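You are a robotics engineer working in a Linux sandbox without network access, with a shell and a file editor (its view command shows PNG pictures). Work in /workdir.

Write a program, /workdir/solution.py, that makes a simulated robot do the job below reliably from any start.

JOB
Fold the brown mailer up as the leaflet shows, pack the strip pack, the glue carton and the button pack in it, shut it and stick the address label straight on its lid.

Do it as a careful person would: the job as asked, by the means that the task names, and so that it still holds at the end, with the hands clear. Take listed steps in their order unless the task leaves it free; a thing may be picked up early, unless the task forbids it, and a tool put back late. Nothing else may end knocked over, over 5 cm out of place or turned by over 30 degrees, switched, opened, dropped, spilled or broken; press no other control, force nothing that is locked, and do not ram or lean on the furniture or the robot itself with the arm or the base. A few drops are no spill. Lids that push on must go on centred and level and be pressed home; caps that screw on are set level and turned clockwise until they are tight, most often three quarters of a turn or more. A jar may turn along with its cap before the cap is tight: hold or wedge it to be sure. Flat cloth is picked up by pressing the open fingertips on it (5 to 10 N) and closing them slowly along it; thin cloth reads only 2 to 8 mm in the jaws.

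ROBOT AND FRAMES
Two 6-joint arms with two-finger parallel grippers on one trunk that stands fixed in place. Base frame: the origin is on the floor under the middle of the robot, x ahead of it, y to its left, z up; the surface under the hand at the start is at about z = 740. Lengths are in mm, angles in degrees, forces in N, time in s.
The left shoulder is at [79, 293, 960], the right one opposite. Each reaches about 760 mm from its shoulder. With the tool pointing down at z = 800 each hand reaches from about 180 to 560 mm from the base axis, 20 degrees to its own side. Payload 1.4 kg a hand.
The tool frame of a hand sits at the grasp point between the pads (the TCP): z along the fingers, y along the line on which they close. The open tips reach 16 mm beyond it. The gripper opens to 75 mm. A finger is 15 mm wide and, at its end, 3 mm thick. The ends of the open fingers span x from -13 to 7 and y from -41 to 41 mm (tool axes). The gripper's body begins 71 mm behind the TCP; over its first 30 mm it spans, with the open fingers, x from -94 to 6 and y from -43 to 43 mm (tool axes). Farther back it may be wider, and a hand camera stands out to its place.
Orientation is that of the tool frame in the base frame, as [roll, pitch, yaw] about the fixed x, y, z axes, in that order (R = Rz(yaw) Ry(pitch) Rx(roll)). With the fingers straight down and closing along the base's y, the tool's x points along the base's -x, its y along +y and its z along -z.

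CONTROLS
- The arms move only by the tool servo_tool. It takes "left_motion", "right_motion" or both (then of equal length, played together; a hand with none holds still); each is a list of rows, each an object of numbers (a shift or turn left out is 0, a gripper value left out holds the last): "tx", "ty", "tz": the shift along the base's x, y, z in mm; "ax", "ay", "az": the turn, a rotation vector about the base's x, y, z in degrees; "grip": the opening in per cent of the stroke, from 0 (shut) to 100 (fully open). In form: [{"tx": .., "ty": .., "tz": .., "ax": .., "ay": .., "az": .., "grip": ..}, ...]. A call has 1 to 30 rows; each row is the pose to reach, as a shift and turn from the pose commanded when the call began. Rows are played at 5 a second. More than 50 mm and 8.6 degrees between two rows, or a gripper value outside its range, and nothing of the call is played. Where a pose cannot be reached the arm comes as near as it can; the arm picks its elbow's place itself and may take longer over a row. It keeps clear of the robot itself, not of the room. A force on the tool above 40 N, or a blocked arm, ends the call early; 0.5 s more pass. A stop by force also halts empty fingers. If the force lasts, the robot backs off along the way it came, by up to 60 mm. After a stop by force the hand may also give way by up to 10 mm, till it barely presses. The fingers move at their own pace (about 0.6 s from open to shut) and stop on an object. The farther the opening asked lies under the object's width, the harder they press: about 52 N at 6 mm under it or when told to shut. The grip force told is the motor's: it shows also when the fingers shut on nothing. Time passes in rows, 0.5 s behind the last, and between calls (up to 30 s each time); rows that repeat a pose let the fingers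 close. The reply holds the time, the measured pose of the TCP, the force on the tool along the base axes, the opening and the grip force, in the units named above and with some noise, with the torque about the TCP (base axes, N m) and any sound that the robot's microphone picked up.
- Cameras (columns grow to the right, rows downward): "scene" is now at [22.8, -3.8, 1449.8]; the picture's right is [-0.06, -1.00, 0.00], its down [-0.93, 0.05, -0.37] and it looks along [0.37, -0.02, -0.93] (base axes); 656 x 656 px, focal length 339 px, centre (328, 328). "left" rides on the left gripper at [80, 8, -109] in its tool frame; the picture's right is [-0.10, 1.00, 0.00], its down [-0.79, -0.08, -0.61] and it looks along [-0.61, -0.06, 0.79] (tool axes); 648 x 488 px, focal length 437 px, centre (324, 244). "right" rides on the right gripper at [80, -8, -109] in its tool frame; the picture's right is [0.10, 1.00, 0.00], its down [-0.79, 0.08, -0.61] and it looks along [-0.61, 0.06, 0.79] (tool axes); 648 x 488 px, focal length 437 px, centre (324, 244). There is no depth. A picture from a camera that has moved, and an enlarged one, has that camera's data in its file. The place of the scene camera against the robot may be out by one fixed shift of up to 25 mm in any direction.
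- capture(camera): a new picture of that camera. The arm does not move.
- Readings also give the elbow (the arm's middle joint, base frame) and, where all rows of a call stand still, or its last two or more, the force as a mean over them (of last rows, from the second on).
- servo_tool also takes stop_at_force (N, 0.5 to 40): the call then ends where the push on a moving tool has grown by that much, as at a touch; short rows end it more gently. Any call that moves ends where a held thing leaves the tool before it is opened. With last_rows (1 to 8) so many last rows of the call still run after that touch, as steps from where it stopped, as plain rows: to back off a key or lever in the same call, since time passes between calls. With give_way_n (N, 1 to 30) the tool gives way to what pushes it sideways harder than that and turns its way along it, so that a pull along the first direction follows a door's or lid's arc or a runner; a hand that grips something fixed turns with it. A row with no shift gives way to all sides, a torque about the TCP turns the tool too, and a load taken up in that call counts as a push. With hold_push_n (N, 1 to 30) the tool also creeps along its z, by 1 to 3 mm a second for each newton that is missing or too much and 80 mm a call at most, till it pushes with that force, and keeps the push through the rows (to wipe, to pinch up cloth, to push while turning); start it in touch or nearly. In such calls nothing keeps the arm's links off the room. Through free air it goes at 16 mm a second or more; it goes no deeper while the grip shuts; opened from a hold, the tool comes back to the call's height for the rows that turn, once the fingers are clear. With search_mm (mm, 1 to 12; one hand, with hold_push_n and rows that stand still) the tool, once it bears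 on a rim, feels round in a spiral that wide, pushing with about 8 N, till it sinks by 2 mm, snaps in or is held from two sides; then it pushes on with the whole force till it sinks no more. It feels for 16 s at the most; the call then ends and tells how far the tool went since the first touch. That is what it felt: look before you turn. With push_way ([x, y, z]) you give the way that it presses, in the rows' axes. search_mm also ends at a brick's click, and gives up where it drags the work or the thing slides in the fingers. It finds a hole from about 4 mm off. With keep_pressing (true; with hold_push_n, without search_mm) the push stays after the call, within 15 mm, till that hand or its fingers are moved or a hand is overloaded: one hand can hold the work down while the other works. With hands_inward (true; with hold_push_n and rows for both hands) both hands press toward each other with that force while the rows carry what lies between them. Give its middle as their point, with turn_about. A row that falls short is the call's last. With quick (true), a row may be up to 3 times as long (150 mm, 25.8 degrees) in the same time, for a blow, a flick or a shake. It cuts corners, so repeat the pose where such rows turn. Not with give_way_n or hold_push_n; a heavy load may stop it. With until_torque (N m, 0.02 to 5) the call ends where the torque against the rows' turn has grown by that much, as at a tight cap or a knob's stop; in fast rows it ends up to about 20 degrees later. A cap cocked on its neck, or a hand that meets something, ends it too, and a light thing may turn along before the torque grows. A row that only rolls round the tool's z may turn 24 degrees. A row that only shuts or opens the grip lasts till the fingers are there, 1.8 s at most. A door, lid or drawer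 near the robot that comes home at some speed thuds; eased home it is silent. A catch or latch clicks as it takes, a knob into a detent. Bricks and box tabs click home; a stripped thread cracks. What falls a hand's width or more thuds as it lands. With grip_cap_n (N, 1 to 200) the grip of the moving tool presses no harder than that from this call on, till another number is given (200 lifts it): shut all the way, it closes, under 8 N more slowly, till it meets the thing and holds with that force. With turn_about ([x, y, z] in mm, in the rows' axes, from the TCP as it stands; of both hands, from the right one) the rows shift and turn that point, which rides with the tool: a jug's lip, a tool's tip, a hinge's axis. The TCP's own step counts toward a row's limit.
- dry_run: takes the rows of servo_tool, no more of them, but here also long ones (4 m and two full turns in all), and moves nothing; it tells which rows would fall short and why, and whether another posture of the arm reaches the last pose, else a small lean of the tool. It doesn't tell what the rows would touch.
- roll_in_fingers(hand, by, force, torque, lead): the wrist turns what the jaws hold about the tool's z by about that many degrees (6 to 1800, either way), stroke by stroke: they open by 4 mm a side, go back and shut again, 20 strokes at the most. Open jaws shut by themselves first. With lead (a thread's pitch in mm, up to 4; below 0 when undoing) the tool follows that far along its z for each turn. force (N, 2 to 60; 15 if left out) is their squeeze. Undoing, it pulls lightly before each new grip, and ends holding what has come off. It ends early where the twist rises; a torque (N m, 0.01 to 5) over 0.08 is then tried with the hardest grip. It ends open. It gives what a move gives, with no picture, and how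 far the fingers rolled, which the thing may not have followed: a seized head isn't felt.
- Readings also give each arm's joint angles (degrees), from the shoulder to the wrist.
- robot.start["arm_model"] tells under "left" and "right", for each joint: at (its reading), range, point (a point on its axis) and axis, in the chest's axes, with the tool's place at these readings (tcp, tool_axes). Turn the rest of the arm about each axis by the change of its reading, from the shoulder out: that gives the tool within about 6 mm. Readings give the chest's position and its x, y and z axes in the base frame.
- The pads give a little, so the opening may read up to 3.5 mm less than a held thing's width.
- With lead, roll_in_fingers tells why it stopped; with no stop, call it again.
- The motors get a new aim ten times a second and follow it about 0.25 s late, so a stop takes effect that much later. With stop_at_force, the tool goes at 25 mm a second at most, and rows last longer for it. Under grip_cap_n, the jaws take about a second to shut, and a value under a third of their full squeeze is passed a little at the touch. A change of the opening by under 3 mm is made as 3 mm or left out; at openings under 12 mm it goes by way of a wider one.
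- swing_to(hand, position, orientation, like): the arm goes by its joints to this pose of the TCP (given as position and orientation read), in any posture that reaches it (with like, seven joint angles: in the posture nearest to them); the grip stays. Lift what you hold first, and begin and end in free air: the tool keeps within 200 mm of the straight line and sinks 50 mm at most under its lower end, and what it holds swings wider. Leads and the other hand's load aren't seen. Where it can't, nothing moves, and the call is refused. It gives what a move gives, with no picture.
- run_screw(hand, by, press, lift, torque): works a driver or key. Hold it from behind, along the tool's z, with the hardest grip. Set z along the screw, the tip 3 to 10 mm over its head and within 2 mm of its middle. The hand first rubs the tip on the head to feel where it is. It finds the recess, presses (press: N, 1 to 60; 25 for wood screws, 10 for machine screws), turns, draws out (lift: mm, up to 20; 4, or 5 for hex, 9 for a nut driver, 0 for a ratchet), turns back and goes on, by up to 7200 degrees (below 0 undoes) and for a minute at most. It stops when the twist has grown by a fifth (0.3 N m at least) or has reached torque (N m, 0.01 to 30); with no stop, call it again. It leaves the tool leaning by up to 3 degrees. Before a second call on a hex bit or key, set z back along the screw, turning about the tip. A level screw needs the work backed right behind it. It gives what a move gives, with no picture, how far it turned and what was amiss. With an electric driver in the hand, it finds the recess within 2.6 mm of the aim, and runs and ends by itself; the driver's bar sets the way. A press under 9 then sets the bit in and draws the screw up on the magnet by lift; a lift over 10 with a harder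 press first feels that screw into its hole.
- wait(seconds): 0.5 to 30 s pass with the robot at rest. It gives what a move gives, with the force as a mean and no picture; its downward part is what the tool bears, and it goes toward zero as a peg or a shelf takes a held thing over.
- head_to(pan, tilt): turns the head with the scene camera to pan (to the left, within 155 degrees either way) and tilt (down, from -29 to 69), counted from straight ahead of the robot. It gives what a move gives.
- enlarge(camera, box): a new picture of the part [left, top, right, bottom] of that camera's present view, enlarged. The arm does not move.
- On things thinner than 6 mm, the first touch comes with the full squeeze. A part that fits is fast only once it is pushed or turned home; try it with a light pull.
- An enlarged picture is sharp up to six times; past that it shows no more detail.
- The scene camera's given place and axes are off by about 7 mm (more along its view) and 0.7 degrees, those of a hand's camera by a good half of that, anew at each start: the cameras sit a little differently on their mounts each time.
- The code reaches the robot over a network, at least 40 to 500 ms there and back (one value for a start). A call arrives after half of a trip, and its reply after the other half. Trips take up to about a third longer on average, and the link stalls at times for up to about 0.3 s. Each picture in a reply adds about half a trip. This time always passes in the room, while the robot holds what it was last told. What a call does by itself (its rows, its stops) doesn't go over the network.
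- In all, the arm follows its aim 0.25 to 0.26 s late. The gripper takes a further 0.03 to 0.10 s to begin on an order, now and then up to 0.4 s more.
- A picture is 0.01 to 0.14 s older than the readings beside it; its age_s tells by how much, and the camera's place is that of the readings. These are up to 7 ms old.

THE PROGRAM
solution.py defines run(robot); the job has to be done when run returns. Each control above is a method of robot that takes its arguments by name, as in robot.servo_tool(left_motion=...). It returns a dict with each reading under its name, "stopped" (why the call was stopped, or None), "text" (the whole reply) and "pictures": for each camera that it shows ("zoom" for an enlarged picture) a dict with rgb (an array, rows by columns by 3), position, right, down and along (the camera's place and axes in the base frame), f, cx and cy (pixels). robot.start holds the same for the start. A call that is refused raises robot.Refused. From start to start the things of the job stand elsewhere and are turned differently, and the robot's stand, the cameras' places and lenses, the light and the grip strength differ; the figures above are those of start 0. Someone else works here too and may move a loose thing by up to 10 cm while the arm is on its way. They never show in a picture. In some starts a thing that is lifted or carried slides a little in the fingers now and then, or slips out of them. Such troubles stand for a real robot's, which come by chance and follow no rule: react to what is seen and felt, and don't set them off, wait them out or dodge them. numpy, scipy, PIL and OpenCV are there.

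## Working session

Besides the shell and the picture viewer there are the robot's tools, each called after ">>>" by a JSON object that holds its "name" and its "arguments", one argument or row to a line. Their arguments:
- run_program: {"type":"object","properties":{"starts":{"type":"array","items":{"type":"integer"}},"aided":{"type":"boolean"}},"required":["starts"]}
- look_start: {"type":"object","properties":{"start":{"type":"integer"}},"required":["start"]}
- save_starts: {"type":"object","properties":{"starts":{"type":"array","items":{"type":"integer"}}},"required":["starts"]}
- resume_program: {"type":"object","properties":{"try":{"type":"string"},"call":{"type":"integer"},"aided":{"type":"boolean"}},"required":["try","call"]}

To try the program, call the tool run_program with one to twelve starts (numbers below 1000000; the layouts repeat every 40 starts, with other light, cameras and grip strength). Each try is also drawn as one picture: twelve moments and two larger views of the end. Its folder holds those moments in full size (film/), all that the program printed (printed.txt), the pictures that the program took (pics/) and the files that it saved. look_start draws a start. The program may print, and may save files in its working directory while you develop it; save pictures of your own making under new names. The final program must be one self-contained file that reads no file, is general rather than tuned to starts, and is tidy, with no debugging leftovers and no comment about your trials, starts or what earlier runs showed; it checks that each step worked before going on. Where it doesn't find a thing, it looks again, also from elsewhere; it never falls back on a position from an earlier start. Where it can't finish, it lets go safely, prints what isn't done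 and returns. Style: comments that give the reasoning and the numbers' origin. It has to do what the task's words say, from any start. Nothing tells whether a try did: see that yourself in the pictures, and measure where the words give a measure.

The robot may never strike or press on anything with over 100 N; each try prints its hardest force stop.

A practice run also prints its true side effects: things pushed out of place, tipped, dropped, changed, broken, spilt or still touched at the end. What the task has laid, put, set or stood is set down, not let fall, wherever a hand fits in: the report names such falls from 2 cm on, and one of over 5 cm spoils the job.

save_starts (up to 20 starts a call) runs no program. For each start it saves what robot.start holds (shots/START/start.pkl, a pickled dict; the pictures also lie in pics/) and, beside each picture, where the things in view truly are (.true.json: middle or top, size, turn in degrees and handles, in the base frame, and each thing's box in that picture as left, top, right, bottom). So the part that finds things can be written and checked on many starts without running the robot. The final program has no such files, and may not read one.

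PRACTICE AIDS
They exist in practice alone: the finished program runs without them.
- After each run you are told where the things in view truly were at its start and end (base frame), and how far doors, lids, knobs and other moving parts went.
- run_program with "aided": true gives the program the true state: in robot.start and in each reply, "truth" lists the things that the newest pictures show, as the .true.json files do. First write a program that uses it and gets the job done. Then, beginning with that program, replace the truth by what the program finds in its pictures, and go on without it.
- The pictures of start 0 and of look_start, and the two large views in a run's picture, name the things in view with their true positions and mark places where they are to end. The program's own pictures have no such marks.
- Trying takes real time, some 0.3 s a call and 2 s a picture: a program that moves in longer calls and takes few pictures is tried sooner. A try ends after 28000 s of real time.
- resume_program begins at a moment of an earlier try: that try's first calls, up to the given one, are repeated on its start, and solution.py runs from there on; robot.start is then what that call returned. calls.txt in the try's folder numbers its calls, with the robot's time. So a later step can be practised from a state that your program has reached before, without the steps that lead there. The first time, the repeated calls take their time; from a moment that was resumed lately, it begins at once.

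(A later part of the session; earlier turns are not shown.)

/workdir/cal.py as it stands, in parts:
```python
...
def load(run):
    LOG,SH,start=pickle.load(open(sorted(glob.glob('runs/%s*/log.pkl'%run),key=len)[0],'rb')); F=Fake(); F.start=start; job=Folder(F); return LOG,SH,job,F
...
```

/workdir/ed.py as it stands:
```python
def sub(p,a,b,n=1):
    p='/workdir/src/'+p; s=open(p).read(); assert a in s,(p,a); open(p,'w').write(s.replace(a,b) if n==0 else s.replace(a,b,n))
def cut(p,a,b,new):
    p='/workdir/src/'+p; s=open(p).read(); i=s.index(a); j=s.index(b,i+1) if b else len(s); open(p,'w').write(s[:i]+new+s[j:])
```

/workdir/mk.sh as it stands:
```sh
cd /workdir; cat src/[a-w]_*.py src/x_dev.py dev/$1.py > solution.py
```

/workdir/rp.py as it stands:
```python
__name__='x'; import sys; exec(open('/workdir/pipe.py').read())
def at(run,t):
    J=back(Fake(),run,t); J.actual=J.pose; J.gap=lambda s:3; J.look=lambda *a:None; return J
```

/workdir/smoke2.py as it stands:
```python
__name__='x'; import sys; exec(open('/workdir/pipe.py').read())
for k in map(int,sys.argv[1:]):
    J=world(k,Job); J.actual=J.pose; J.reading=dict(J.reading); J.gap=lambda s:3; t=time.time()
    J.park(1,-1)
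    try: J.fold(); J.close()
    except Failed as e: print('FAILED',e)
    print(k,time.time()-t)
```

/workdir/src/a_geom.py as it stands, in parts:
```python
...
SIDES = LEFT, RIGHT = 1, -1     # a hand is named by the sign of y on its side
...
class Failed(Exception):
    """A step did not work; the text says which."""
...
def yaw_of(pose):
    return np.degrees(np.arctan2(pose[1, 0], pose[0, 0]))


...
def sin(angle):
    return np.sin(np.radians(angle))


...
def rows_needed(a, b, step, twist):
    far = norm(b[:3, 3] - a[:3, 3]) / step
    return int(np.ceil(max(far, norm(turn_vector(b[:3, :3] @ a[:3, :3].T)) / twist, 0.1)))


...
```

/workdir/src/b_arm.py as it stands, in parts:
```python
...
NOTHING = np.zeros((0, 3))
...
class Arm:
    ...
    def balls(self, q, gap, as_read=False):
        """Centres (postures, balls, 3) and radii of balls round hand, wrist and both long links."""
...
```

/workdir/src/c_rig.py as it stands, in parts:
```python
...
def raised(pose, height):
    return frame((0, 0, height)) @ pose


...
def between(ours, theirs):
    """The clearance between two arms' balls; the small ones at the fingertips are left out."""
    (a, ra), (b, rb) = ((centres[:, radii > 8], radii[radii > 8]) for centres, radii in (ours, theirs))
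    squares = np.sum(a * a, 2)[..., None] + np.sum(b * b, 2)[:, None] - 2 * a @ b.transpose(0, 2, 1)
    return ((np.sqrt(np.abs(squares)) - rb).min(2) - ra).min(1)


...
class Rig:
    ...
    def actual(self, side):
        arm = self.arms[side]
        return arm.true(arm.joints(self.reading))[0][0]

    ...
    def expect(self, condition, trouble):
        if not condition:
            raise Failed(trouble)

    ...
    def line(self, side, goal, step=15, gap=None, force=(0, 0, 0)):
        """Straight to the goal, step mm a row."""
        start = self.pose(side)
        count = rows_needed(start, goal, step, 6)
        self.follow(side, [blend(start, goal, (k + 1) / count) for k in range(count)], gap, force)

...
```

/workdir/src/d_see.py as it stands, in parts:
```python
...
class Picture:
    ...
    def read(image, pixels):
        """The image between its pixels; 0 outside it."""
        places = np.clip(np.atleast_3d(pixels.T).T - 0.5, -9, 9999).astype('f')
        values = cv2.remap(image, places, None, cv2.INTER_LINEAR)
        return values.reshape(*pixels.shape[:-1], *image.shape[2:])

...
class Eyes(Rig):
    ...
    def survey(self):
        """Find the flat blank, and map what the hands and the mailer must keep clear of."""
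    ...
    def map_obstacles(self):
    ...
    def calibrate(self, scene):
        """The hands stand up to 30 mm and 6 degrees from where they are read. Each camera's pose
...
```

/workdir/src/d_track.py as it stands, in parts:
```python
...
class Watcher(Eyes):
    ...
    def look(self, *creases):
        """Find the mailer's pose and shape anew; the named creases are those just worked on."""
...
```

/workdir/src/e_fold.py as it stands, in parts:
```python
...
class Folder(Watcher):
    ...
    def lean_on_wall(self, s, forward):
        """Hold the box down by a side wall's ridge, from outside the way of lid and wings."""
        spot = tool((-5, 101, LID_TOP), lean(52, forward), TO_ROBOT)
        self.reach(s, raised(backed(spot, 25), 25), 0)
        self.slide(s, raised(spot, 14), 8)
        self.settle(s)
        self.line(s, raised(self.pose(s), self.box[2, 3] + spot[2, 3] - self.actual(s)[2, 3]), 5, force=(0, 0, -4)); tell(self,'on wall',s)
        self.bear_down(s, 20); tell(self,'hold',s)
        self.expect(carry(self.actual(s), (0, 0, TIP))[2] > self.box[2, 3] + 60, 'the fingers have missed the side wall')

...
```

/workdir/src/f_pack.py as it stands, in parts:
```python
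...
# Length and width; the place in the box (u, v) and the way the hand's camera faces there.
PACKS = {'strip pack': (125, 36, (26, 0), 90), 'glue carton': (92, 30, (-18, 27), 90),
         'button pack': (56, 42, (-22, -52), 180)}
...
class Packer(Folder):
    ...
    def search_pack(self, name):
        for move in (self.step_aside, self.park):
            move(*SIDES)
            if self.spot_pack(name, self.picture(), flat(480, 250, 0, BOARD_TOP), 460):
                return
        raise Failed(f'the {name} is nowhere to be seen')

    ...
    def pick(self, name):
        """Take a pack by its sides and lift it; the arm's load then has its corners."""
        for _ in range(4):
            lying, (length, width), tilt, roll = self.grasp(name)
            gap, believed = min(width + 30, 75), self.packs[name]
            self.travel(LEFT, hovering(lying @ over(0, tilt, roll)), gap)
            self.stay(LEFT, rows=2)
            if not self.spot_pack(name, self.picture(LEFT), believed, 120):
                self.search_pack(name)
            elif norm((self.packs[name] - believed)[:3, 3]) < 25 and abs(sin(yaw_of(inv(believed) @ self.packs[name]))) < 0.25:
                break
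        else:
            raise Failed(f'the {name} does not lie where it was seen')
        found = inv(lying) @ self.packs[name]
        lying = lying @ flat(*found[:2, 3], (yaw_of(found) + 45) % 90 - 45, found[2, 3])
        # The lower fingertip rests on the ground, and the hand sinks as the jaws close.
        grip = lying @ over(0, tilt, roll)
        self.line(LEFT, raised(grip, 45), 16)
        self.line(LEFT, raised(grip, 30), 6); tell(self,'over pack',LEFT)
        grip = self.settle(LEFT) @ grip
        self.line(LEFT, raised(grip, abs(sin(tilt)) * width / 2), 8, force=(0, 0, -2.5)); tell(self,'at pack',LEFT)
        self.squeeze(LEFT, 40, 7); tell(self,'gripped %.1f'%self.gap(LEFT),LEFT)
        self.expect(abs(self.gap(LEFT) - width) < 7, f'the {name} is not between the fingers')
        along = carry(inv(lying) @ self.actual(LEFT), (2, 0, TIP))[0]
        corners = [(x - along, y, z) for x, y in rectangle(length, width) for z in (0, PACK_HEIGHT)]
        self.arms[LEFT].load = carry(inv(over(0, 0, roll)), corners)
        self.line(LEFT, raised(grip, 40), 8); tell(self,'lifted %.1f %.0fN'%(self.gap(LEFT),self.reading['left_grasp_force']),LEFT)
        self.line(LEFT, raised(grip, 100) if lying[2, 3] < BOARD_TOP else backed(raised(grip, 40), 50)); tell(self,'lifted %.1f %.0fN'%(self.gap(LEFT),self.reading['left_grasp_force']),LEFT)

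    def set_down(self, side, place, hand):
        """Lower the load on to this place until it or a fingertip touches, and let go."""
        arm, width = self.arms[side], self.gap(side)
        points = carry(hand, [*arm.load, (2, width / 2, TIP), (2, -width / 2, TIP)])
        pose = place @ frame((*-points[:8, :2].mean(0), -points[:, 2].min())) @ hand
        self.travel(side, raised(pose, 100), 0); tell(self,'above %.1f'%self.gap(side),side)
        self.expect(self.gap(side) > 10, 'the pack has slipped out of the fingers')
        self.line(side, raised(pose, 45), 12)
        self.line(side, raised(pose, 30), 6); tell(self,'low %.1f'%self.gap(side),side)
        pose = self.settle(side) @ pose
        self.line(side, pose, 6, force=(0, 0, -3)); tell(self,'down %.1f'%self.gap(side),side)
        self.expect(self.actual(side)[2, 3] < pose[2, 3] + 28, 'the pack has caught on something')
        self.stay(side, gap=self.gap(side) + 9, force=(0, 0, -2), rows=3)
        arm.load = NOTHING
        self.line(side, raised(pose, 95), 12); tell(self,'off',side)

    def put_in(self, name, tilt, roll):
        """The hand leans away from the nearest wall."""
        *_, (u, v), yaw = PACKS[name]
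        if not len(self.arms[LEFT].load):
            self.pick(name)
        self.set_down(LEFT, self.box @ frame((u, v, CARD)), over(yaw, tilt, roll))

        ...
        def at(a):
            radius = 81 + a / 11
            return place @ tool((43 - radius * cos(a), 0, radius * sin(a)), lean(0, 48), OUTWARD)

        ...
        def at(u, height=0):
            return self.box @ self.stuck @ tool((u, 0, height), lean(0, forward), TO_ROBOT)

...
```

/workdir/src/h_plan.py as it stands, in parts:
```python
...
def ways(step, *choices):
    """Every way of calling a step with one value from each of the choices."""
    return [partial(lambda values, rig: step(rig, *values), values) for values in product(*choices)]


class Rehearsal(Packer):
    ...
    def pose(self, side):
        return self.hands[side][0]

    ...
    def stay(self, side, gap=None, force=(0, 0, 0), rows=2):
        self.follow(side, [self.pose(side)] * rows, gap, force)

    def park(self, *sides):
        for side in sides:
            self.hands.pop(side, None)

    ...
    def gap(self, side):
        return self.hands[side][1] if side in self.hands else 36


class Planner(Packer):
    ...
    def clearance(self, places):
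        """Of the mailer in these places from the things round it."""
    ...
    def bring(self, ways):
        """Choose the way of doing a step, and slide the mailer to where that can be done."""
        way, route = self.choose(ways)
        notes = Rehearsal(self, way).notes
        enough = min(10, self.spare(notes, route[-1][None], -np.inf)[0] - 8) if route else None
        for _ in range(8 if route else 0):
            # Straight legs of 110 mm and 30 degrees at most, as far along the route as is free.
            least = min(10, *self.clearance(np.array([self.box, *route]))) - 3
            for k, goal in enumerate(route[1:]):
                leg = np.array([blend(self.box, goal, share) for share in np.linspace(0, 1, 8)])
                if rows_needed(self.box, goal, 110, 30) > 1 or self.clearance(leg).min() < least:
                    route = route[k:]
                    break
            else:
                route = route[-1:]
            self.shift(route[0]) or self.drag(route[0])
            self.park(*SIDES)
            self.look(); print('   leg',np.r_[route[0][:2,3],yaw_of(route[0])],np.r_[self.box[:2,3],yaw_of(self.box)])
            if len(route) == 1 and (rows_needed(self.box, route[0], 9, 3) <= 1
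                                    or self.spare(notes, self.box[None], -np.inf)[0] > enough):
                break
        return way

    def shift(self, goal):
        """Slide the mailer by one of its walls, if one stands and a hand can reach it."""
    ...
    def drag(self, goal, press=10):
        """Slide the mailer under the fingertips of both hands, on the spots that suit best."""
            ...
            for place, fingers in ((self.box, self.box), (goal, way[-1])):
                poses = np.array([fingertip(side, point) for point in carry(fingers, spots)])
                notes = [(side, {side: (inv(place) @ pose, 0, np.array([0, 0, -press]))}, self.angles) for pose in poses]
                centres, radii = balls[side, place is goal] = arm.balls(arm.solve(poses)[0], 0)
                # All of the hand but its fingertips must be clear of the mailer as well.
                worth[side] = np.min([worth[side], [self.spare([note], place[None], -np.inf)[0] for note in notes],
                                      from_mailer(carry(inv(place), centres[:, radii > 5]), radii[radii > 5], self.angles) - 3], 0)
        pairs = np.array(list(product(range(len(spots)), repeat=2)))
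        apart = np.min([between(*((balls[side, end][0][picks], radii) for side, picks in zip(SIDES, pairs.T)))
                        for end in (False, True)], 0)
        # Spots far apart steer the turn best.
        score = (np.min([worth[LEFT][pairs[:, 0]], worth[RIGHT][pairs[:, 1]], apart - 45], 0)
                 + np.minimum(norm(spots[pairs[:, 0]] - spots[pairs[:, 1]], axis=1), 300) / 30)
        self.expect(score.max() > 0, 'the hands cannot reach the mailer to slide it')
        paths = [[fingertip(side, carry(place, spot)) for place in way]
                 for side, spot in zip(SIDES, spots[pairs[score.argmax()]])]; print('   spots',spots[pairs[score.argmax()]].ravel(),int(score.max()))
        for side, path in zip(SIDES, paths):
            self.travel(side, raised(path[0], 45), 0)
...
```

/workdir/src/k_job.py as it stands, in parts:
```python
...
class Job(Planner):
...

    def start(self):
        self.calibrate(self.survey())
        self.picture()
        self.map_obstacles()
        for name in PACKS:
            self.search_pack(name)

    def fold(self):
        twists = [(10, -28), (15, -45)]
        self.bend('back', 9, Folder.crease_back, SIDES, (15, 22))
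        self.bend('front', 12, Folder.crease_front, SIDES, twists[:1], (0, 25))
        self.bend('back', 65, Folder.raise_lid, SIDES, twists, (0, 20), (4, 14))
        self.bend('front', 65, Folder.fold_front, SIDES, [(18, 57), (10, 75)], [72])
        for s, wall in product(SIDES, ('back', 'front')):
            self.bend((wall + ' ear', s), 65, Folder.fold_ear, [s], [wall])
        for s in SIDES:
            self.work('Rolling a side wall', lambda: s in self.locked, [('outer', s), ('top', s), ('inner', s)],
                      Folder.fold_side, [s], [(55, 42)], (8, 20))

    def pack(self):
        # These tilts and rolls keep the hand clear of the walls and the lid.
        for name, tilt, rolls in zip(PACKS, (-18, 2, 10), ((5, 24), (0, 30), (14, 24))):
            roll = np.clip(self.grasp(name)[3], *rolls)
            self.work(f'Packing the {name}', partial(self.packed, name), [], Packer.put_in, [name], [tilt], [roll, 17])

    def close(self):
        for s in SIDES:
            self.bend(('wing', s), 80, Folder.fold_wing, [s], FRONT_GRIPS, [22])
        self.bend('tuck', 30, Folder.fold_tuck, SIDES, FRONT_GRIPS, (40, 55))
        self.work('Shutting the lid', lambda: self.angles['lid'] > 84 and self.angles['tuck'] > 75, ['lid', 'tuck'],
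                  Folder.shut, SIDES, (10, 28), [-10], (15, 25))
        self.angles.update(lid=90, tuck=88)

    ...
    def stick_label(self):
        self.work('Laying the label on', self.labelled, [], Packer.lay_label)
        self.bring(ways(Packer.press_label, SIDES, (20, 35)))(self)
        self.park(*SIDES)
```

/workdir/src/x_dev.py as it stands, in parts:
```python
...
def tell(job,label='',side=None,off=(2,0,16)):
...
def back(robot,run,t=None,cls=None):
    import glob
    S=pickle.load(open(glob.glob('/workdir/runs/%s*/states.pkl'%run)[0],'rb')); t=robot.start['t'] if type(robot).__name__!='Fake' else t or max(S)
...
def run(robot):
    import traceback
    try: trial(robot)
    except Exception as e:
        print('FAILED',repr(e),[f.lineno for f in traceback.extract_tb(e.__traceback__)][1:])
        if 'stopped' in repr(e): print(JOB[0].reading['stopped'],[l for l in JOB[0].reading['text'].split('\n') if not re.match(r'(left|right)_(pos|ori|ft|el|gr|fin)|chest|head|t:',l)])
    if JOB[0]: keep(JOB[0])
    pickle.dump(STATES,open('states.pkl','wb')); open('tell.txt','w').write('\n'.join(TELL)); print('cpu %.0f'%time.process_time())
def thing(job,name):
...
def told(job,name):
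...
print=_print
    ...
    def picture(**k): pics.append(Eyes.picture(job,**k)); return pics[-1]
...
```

View /workdir/v/m.png

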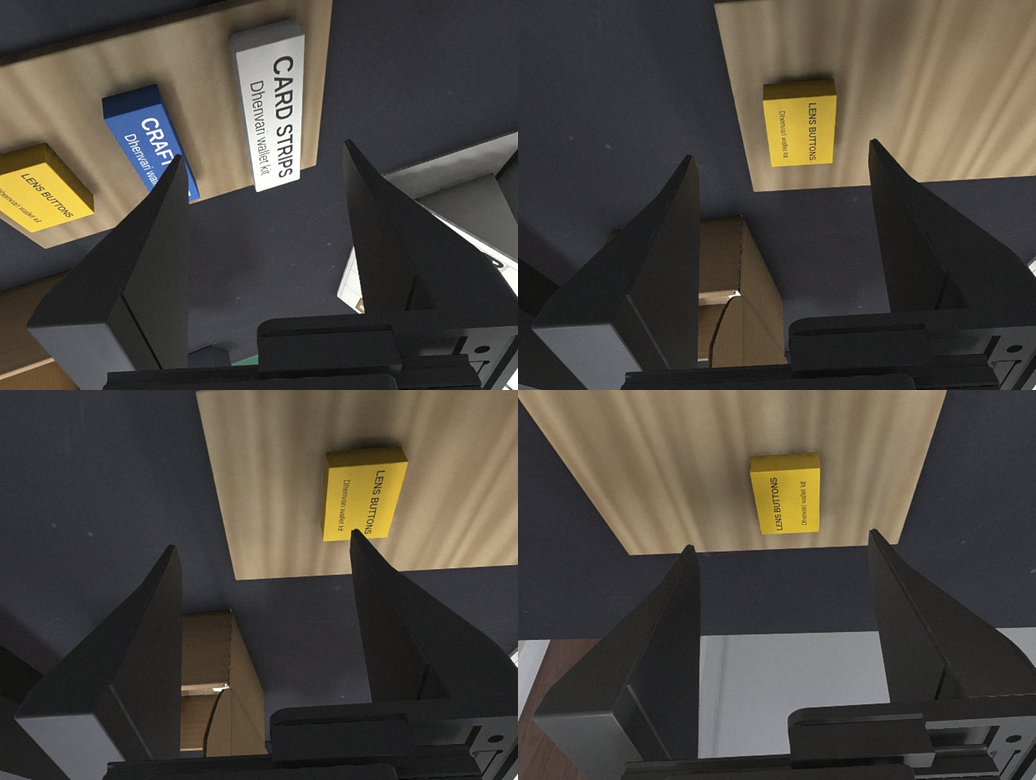

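```bash
cd /workdir
cat > /tmp/e.py <<'E'
exec(open('/workdir/ed.py').read())
sub('f_pack.py',"(26, 0), 90), 'glue carton': (92, 30, (-18, 27), 90)","(31, 0), 90), 'glue carton': (92, 30, (-11, 27), 90)")
sub('k_job.py',"(-18, 2, 10)","(-21, -5, 10)")
sub('f_pack.py',"""        self.line(LEFT, raised(grip, abs(sin(tilt)) * width / 2), 8, force=(0, 0, -2.5));""","""        self.line(LEFT, raised(grip, abs(sin(tilt)) * width / 2 - 3), 8);""")
sub('f_pack.py',"""        self.expect(self.gap(side) > 10, 'the pack has slipped out of the fingers')
        self.line(side, raised(pose, 45), 12)
""","""        self.expect(self.holds_pack(), 'the pack has slipped out of the fingers')
        self.line(side, raised(pose, 45), 12)
""")
sub('f_pack.py',"""        self.line(side, pose, 6, force=(0, 0, -3)); tell(self,'down %.1f'%self.gap(side),side)
        self.expect(self.actual(side)[2, 3] < pose[2, 3] + 28, 'the pack has caught on something')
        self.stay(side, gap=self.gap(side) + 9, force=(0, 0, -2), rows=3)
        arm.load = NOTHING
""","""        self.line(side, raised(pose, -3), 6); tell(self,'down %.1f'%self.gap(side),side)
        self.expect(self.actual(side)[2, 3] < pose[2, 3] + 22, 'the pack has caught on something')
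        arm.load = NOTHING
        self.stay(side, gap=self.gap(side) + 9, rows=3)
""")
sub('f_pack.py',"""        if not len(self.arms[LEFT].load):
            self.pick(name)
""","""        if not self.holds_pack():
            self.pick(name)
""")
sub('f_pack.py',"""    def set_down(""","""    def holds_pack(self):
        if self.gap(LEFT) < 10:
            self.arms[LEFT].load = NOTHING
        return len(self.arms[LEFT].load) > 0

    def set_down(""")
sub('e_fold.py',"- self.actual(s)[2, 3]), 5, force=(0, 0, -4));","- self.actual(s)[2, 3] - 3), 5);")
sub('h_plan.py',"""        apart = np.min([between(*((balls[side, end][0][picks], radii) for side, picks in zip(SIDES, pairs.T)))
""","""        apart = np.min([between(*((balls[side, end][0][picks], balls[side, end][1]) for side, picks in zip(SIDES, pairs.T)))
""")
E
python3 /tmp/e.py; cat > dev/g7.py <<'E'
def trial(robot):
    job=back(robot,'084_start36'); job.arms[1].load=NOTHING; job.angles.update(lid=90,tuck=88); job.look()
    job.stick_label(); told(job,'address label')
TRIES=2
E
sh mk.sh g7; cat > t24.py <<'E'
exec(open('/workdir/rp.py').read())
J=at('084_start36',2247); J.arms[1].load=NOTHING; J.angles.update(lid=90,tuck=88); J.squeeze=lambda *a:0; J.picture=lambda *a,**k:0; J.spot_label=lambda *a:J.label
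w=J.bring(ways(Packer.lay_label)); w(J); J.park(1,-1); J.bring(ways(Packer.press_label, SIDES, (20, 35)))(J)
_sys.stdout.write('\n'.join(l for l in TELL)+'\n')
E
python3 t24.py; tail -3 runs/084_start36/calls.txt
```

```text
   spots [ 25  76  74 -25 -76  74] 8
   leg [463.2  -4.2  27.7] [463.2  -4.2  27.7]
   spots [ 25  76  74 -25 -76  74] 8
   leg [473.2 -19.2  31.7] [473.2 -19.2  31.7]
853 2247.0 s servo_tool
854 2247.2 s enlarge
855 2250.7 s enlarge
```

>>> {"name": "resume_program", "arguments": {
  "try": "084_start36",
  "call": 853,
  "aided": true
}}

```text
start 36: the program ran to its end; ended at 2252 s after 0 calls; force stops 2, the hardest at 47 N; side effects: none; picture: runs/085_start36/film.png
truly, at the start (base frame, mm): brown mailer middle [365.0, -1.0, 741.0], turned -83.0 degrees; strip pack middle [617.0, 342.0, 757.0], turned -90.0 degrees; brown mailer inside top [369.0, 0.0, 743.0], turned -83.0 degrees; glue carton middle [542.0, 343.0, 757.0], turned -90.0 degrees; button pack middle [467.0, 343.0, 757.0], turned -90.0 degrees; address label middle [374.0, -343.0, 815.0], turned -82.0 degrees; brown mailer right front ear middle [280.0, -147.0, 741.0], turned to -0.0 degrees (shut 90.0, open 0.0); brown mailer right outer wall middle [382.0, -145.0, 741.0], turned to 0.0 degrees (shut 90.0, open 0.0); brown mailer front wall middle [263.0, -13.0, 741.0], turned to 0.0 degrees (shut 90.0, open 0.0); brown mailer right wall top middle [387.0, -184.0, 741.0], turned to 0.0 degrees (shut 90.0, open 0.0); brown mailer right inner wall middle [391.0, -223.0, 741.0], turned to 0.0 degrees (shut 90.0, open 0.0); brown mailer right back ear middle [482.0, -123.0, 741.0], turned to 0.0 degrees (shut 90.0, open 0.0); brown mailer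 back wall middle [467.0, 11.0, 741.0], turned to -0.0 degrees (shut 90.0, open 0.0); brown mailer left front ear middle [248.0, 121.0, 741.0], turned to -0.0 degrees (shut 90.0, open 0.0); label feeder middle [406.0, -338.0, 777.0], turned -82.0 degrees; brown mailer left outer wall middle [348.0, 143.0, 741.0], turned to 0.0 degrees (shut 90.0, open 0.0)
truly, at the end (base frame, mm): brown mailer middle [467.0, 67.0, 741.0], turned -87.0 degrees; strip pack middle [494.0, 83.0, 751.0], turned -86.0 degrees; brown mailer inside top [471.0, 67.0, 743.0], turned -87.0 degrees; glue carton middle [444.0, 102.0, 751.0], turned 92.0 degrees; button pack middle [440.0, 18.0, 751.0], turned -177.0 degrees; address label middle [374.0, -343.0, 815.0], turned -82.0 degrees; label feeder middle [406.0, -339.0, 777.0], turned -82.0 degrees; brown mailer left lid wing middle [521.0, 195.0, 880.0], turned to 4.7 degrees (shut 90.0, open 0.0); brown mailer tuck flap middle [517.0, 70.0, 975.0], turned to 20.0 degrees (shut 90.0, open 0.0); brown mailer left wall top middle [461.0, 172.0, 814.0], turned to 94.0 degrees (shut 90.0, open 0.0); order picking board middle [543.0, 343.0, 744.0], turned -90.0 degrees; brown mailer left outer wall middle [460.0, 175.0, 778.0], turned to 89.7 degrees (shut 90.0, open 0.0); brown mailer left inner wall middle [461.0, 168.0, 778.0], turned to 85.5 degrees (shut 90.0, open 0.0); brown mailer lid middle [531.0, 71.0, 879.0], turned to 0.1 degrees (shut 90.0, open 0.0); brown mailer right lid wing middle [509.0, -23.0, 880.0], turned to 100.3 degrees (shut 90.0, open 0.0); brown mailer right wall top middle [473.0, -38.0, 814.0], turned to 93.3 degrees (shut 90.0, open 0.0)
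truly, parts that move: brown mailer right front ear turns from 90 (shut) to 0 (open) degrees: -0 at the start, -0 to -0 on the way, -0 at the end; brown mailer right outer wall turns from 90 (shut) to 0 (open) degrees: 0 at the start, 0 to 90.3 on the way, 89.7 at the end; brown mailer front wall turns from 90 (shut) to 0 (open) degrees: 0 at the start, 0 to 91.1 on the way, 90.6 at the end; brown mailer right wall top turns from 90 (shut) to 0 (open) degrees: 0 at the start, 0 to 94.2 on the way, 93.3 at the end; brown mailer right inner wall turns from 90 (shut) to 0 (open) degrees: 0 at the start, 0 to 90.7 on the way, 86.1 at the end; brown mailer right back ear turns from 90 (shut) to 0 (open) degrees: 0 at the start, 0 to 0 on the way, 0 at the end; brown mailer back wall turns from 90 (shut) to 0 (open) degrees: -0 at the start, -0 to 91.1 on the way, 91 at the end; brown mailer left front ear turns from 90 (shut) to 0 (open) degrees: -0 at the start, -0 to -0 on the way, -0 at the end
FAILED AssertionError((2247.0, 2252.3)) [2231, 2174]
cpu 3
```

```bash
cd /workdir; cat runs/085_start36/tell.txt | cut -c1-140
```

```text
FAILED AssertionError((2247.0, 2252.3)) [2231, 2174]
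```

```bash
cd /workdir
cat > /tmp/e.py <<'E'
exec(open('/workdir/ed.py').read())
cut('k_job.py',"    def start(self):","    def fold(self):",'''    def start(self):
        """The blank is the measure for the calibration, so it must not have been moved meanwhile."""
        for _ in range(3):
            try:
                fit = self.calibrate(self.survey()); print('   calibrated',self.reading['t'],np.percentile(np.abs(fit),[50,90,100]))
                measured = self.box
                self.look()
                self.expect(rows_needed(measured, self.box, 7, 2) == 1, 'the mailer was moved')
                break
            except Failed as trouble:
                print('Calibrating:', trouble)
        else:
            raise Failed('the arms could not be calibrated')
        self.picture()
        self.map_obstacles()
        for name in PACKS:
            self.search_pack(name)

''')
sub('h_plan.py',"""            self.shift(route[0]) or self.drag(route[0])
            self.park(*SIDES)
            self.look(); print('   leg',np.r_[route[0][:2,3],yaw_of(route[0])],np.r_[self.box[:2,3],yaw_of(self.box)])
            if len(route) == 1 and (rows_needed(self.box, route[0], 9, 3) <= 1
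                                    or self.spare(notes, self.box[None], -np.inf)[0] > enough):
                break
""","""            self.shift(route[0]) or self.drag(route[0])
            self.park(*SIDES)
            self.look(); print('   leg',np.r_[route[0][:2,3],yaw_of(route[0])],np.r_[self.box[:2,3],yaw_of(self.box)])
            spare = min(self.spare(notes, self.box[None], -np.inf)[0], self.clearance(self.box[None])[0] - 12)
            # The nearer the place is, the less is asked of it: short slides hardly move the card.
            arrived += len(route) == 1
            if spare > min(enough, 14 - 5 * arrived) or len(route) == 1 and rows_needed(self.box, route[0], 7, 2) == 1:
                break
""")
sub('h_plan.py',"""        enough = min(10, self.spare(notes, route[-1][None], -np.inf)[0] - 8) if route else None
""","""        enough, arrived = self.spare(notes, route[-1][None], -np.inf)[0] - 6 if route else None, 0
""")
sub('x_dev.py',"print('cpu %.0f'%time.process_time())","print('cpu %.0f mem %d'%(time.process_time(),__import__('resource').getrusage(0).ru_maxrss/1024))")
E
python3 /tmp/e.py; cat > dev/f1.py <<'E'
def trial(robot):
    job=Job(robot); job.start(); job.fold(); job.pack(); job.close(); job.stick_label(); told(job,'address label'); print('ALL DONE')
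TRIES=3
E
sh mk.sh f1; /usr/bin/time -v python3 smoke2.py 1 2>&1 | grep -E "Maximum res|FAILED|^1 |Error|Trace" ; python3 - <<'E'
import pickle,numpy as np
W=pickle.load(open('/workdir/worlds.pkl','rb'))
f=lambda p:'%d,%d,%d'%(p[0,3],p[1,3],np.degrees(np.arctan2(p[1,0],p[0,0])))
for k in range(40): w=W[k]; print(k,f(w['box']),f(w['board']),f(w['label']),int(w['foot']),end=' | ' if k%2==0 else '\n')
E
```

```text
0 429,-120,-13 505,335,-36 430,-448,-6 785 | 1 455,-73,-81 606,297,127 410,-497,-17 727
2 448,100,-80 368,445,10 369,-359,5 724 | 3 364,138,-23 484,472,79 420,-290,0 740
4 318,147,4 585,443,94 411,-287,-10 738 | 5 323,39,1 401,442,13 377,-363,7 733
6 314,-32,-26 437,376,-160 414,-400,12 730 | 7 317,0,-15 617,340,-53 388,-397,-7 717
8 343,-75,2 404,369,122 422,-393,-1 731 | 9 381,70,-3 568,505,-18 463,-299,24 769
10 304,-31,-29 424,349,119 395,-405,13 704 | 11 383,-22,10 456,385,-31 424,-407,7 767
12 317,111,13 564,506,109 418,-248,18 725 | 13 408,42,15 438,406,59 409,-347,7 776
14 325,203,-19 544,539,-29 408,-237,-8 705 | 15 333,54,-9 605,324,-63 382,-396,-9 717
16 405,161,-12 662,498,5 460,-271,13 841 | 17 402,5,-18 621,377,-2 430,-390,0 786
18 401,38,-85 600,336,118 434,-400,-15 729 | 19 367,18,19 611,413,134 363,-364,9 735
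20 341,57,31 593,433,-104 405,-285,5 713 | 21 340,14,5 584,378,-83 418,-394,9 728
22 411,-56,-12 624,310,-21 471,-408,10 767 | 23 341,-64,8 617,332,158 425,-404,-9 709
24 413,212,-2 648,549,13 516,-252,8 809 | 25 358,-11,19 521,343,19 423,-471,15 738
26 402,-27,8 443,433,-48 453,-378,34 786 | 27 329,-50,15 519,390,128 393,-409,-1 717
28 346,84,18 387,511,-53 415,-237,-4 750 | 29 366,72,-17 484,472,142 423,-287,-7 726
30 302,-17,-15 589,327,-103 385,-436,-5 714 | 31 373,-41,6 490,441,125 398,-363,5 717
32 417,-39,31 475,337,-98 443,-418,21 785 | 33 343,22,-9 477,483,113 380,-321,19 723
34 305,181,-2 522,520,-13 403,-254,-7 725 | 35 391,54,-13 448,474,128 473,-317,5 775
36 365,-1,7 542,343,-89 374,-343,8 721 | 37 417,116,0 643,444,179 464,-287,4 829
38 421,-47,7 685,271,-39 486,-449,-4 841 | 39 330,-62,15 577,266,86 370,-395,-15 738
```

```bash
cd /workdir; ls; wc -l src/*.py solution.py; cat dev/f1.py; cat mk.sh
```

```text
an1.py
an3.py
an4.py
an5.py
an6.py
cal.py
dev
dry.py
ed.py
film.py
fit0.py
fit1.py
fit2.py
geo.py
holdopt.py
lay.py
lk.py
mk.sh
mont.py
off.py
over.py
packs.pkl
pics
pipe.py
plan.py
rect.py
rp.py
runs
scan.py
shots
side.py
smoke.py
smoke2.py
solution.py
src
start0
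t1.py
t10.py
t11.py
t12.py
t13.py
t14.py
t15.py
t16.py
t17.py
t18.py
t19.py
t2.py
t20.py
t21.py
t22.py
t23.py
t24.py
t3.py
t4.py
t5.py
t6.py
t7.py
t8.py
t9.py
tb.py
tl.py
tools_list.py
v
world.py
worlds.pkl
   168 src/a_geom.py
   163 src/b_arm.py
   227 src/c_rig.py
   303 src/d_see.py
   217 src/d_track.py
   482 src/e_fold.py
   234 src/f_pack.py
   244 src/h_plan.py
    93 src/k_job.py
   111 src/x_dev.py
  2245 solution.py
  4487 total
def trial(robot):
    job=Job(robot); job.start(); job.fold(); job.pack(); job.close(); job.stick_label(); told(job,'address label'); print('ALL DONE')
TRIES=3
cd /workdir; cat src/[a-w]_*.py src/x_dev.py dev/$1.py > solution.py
```

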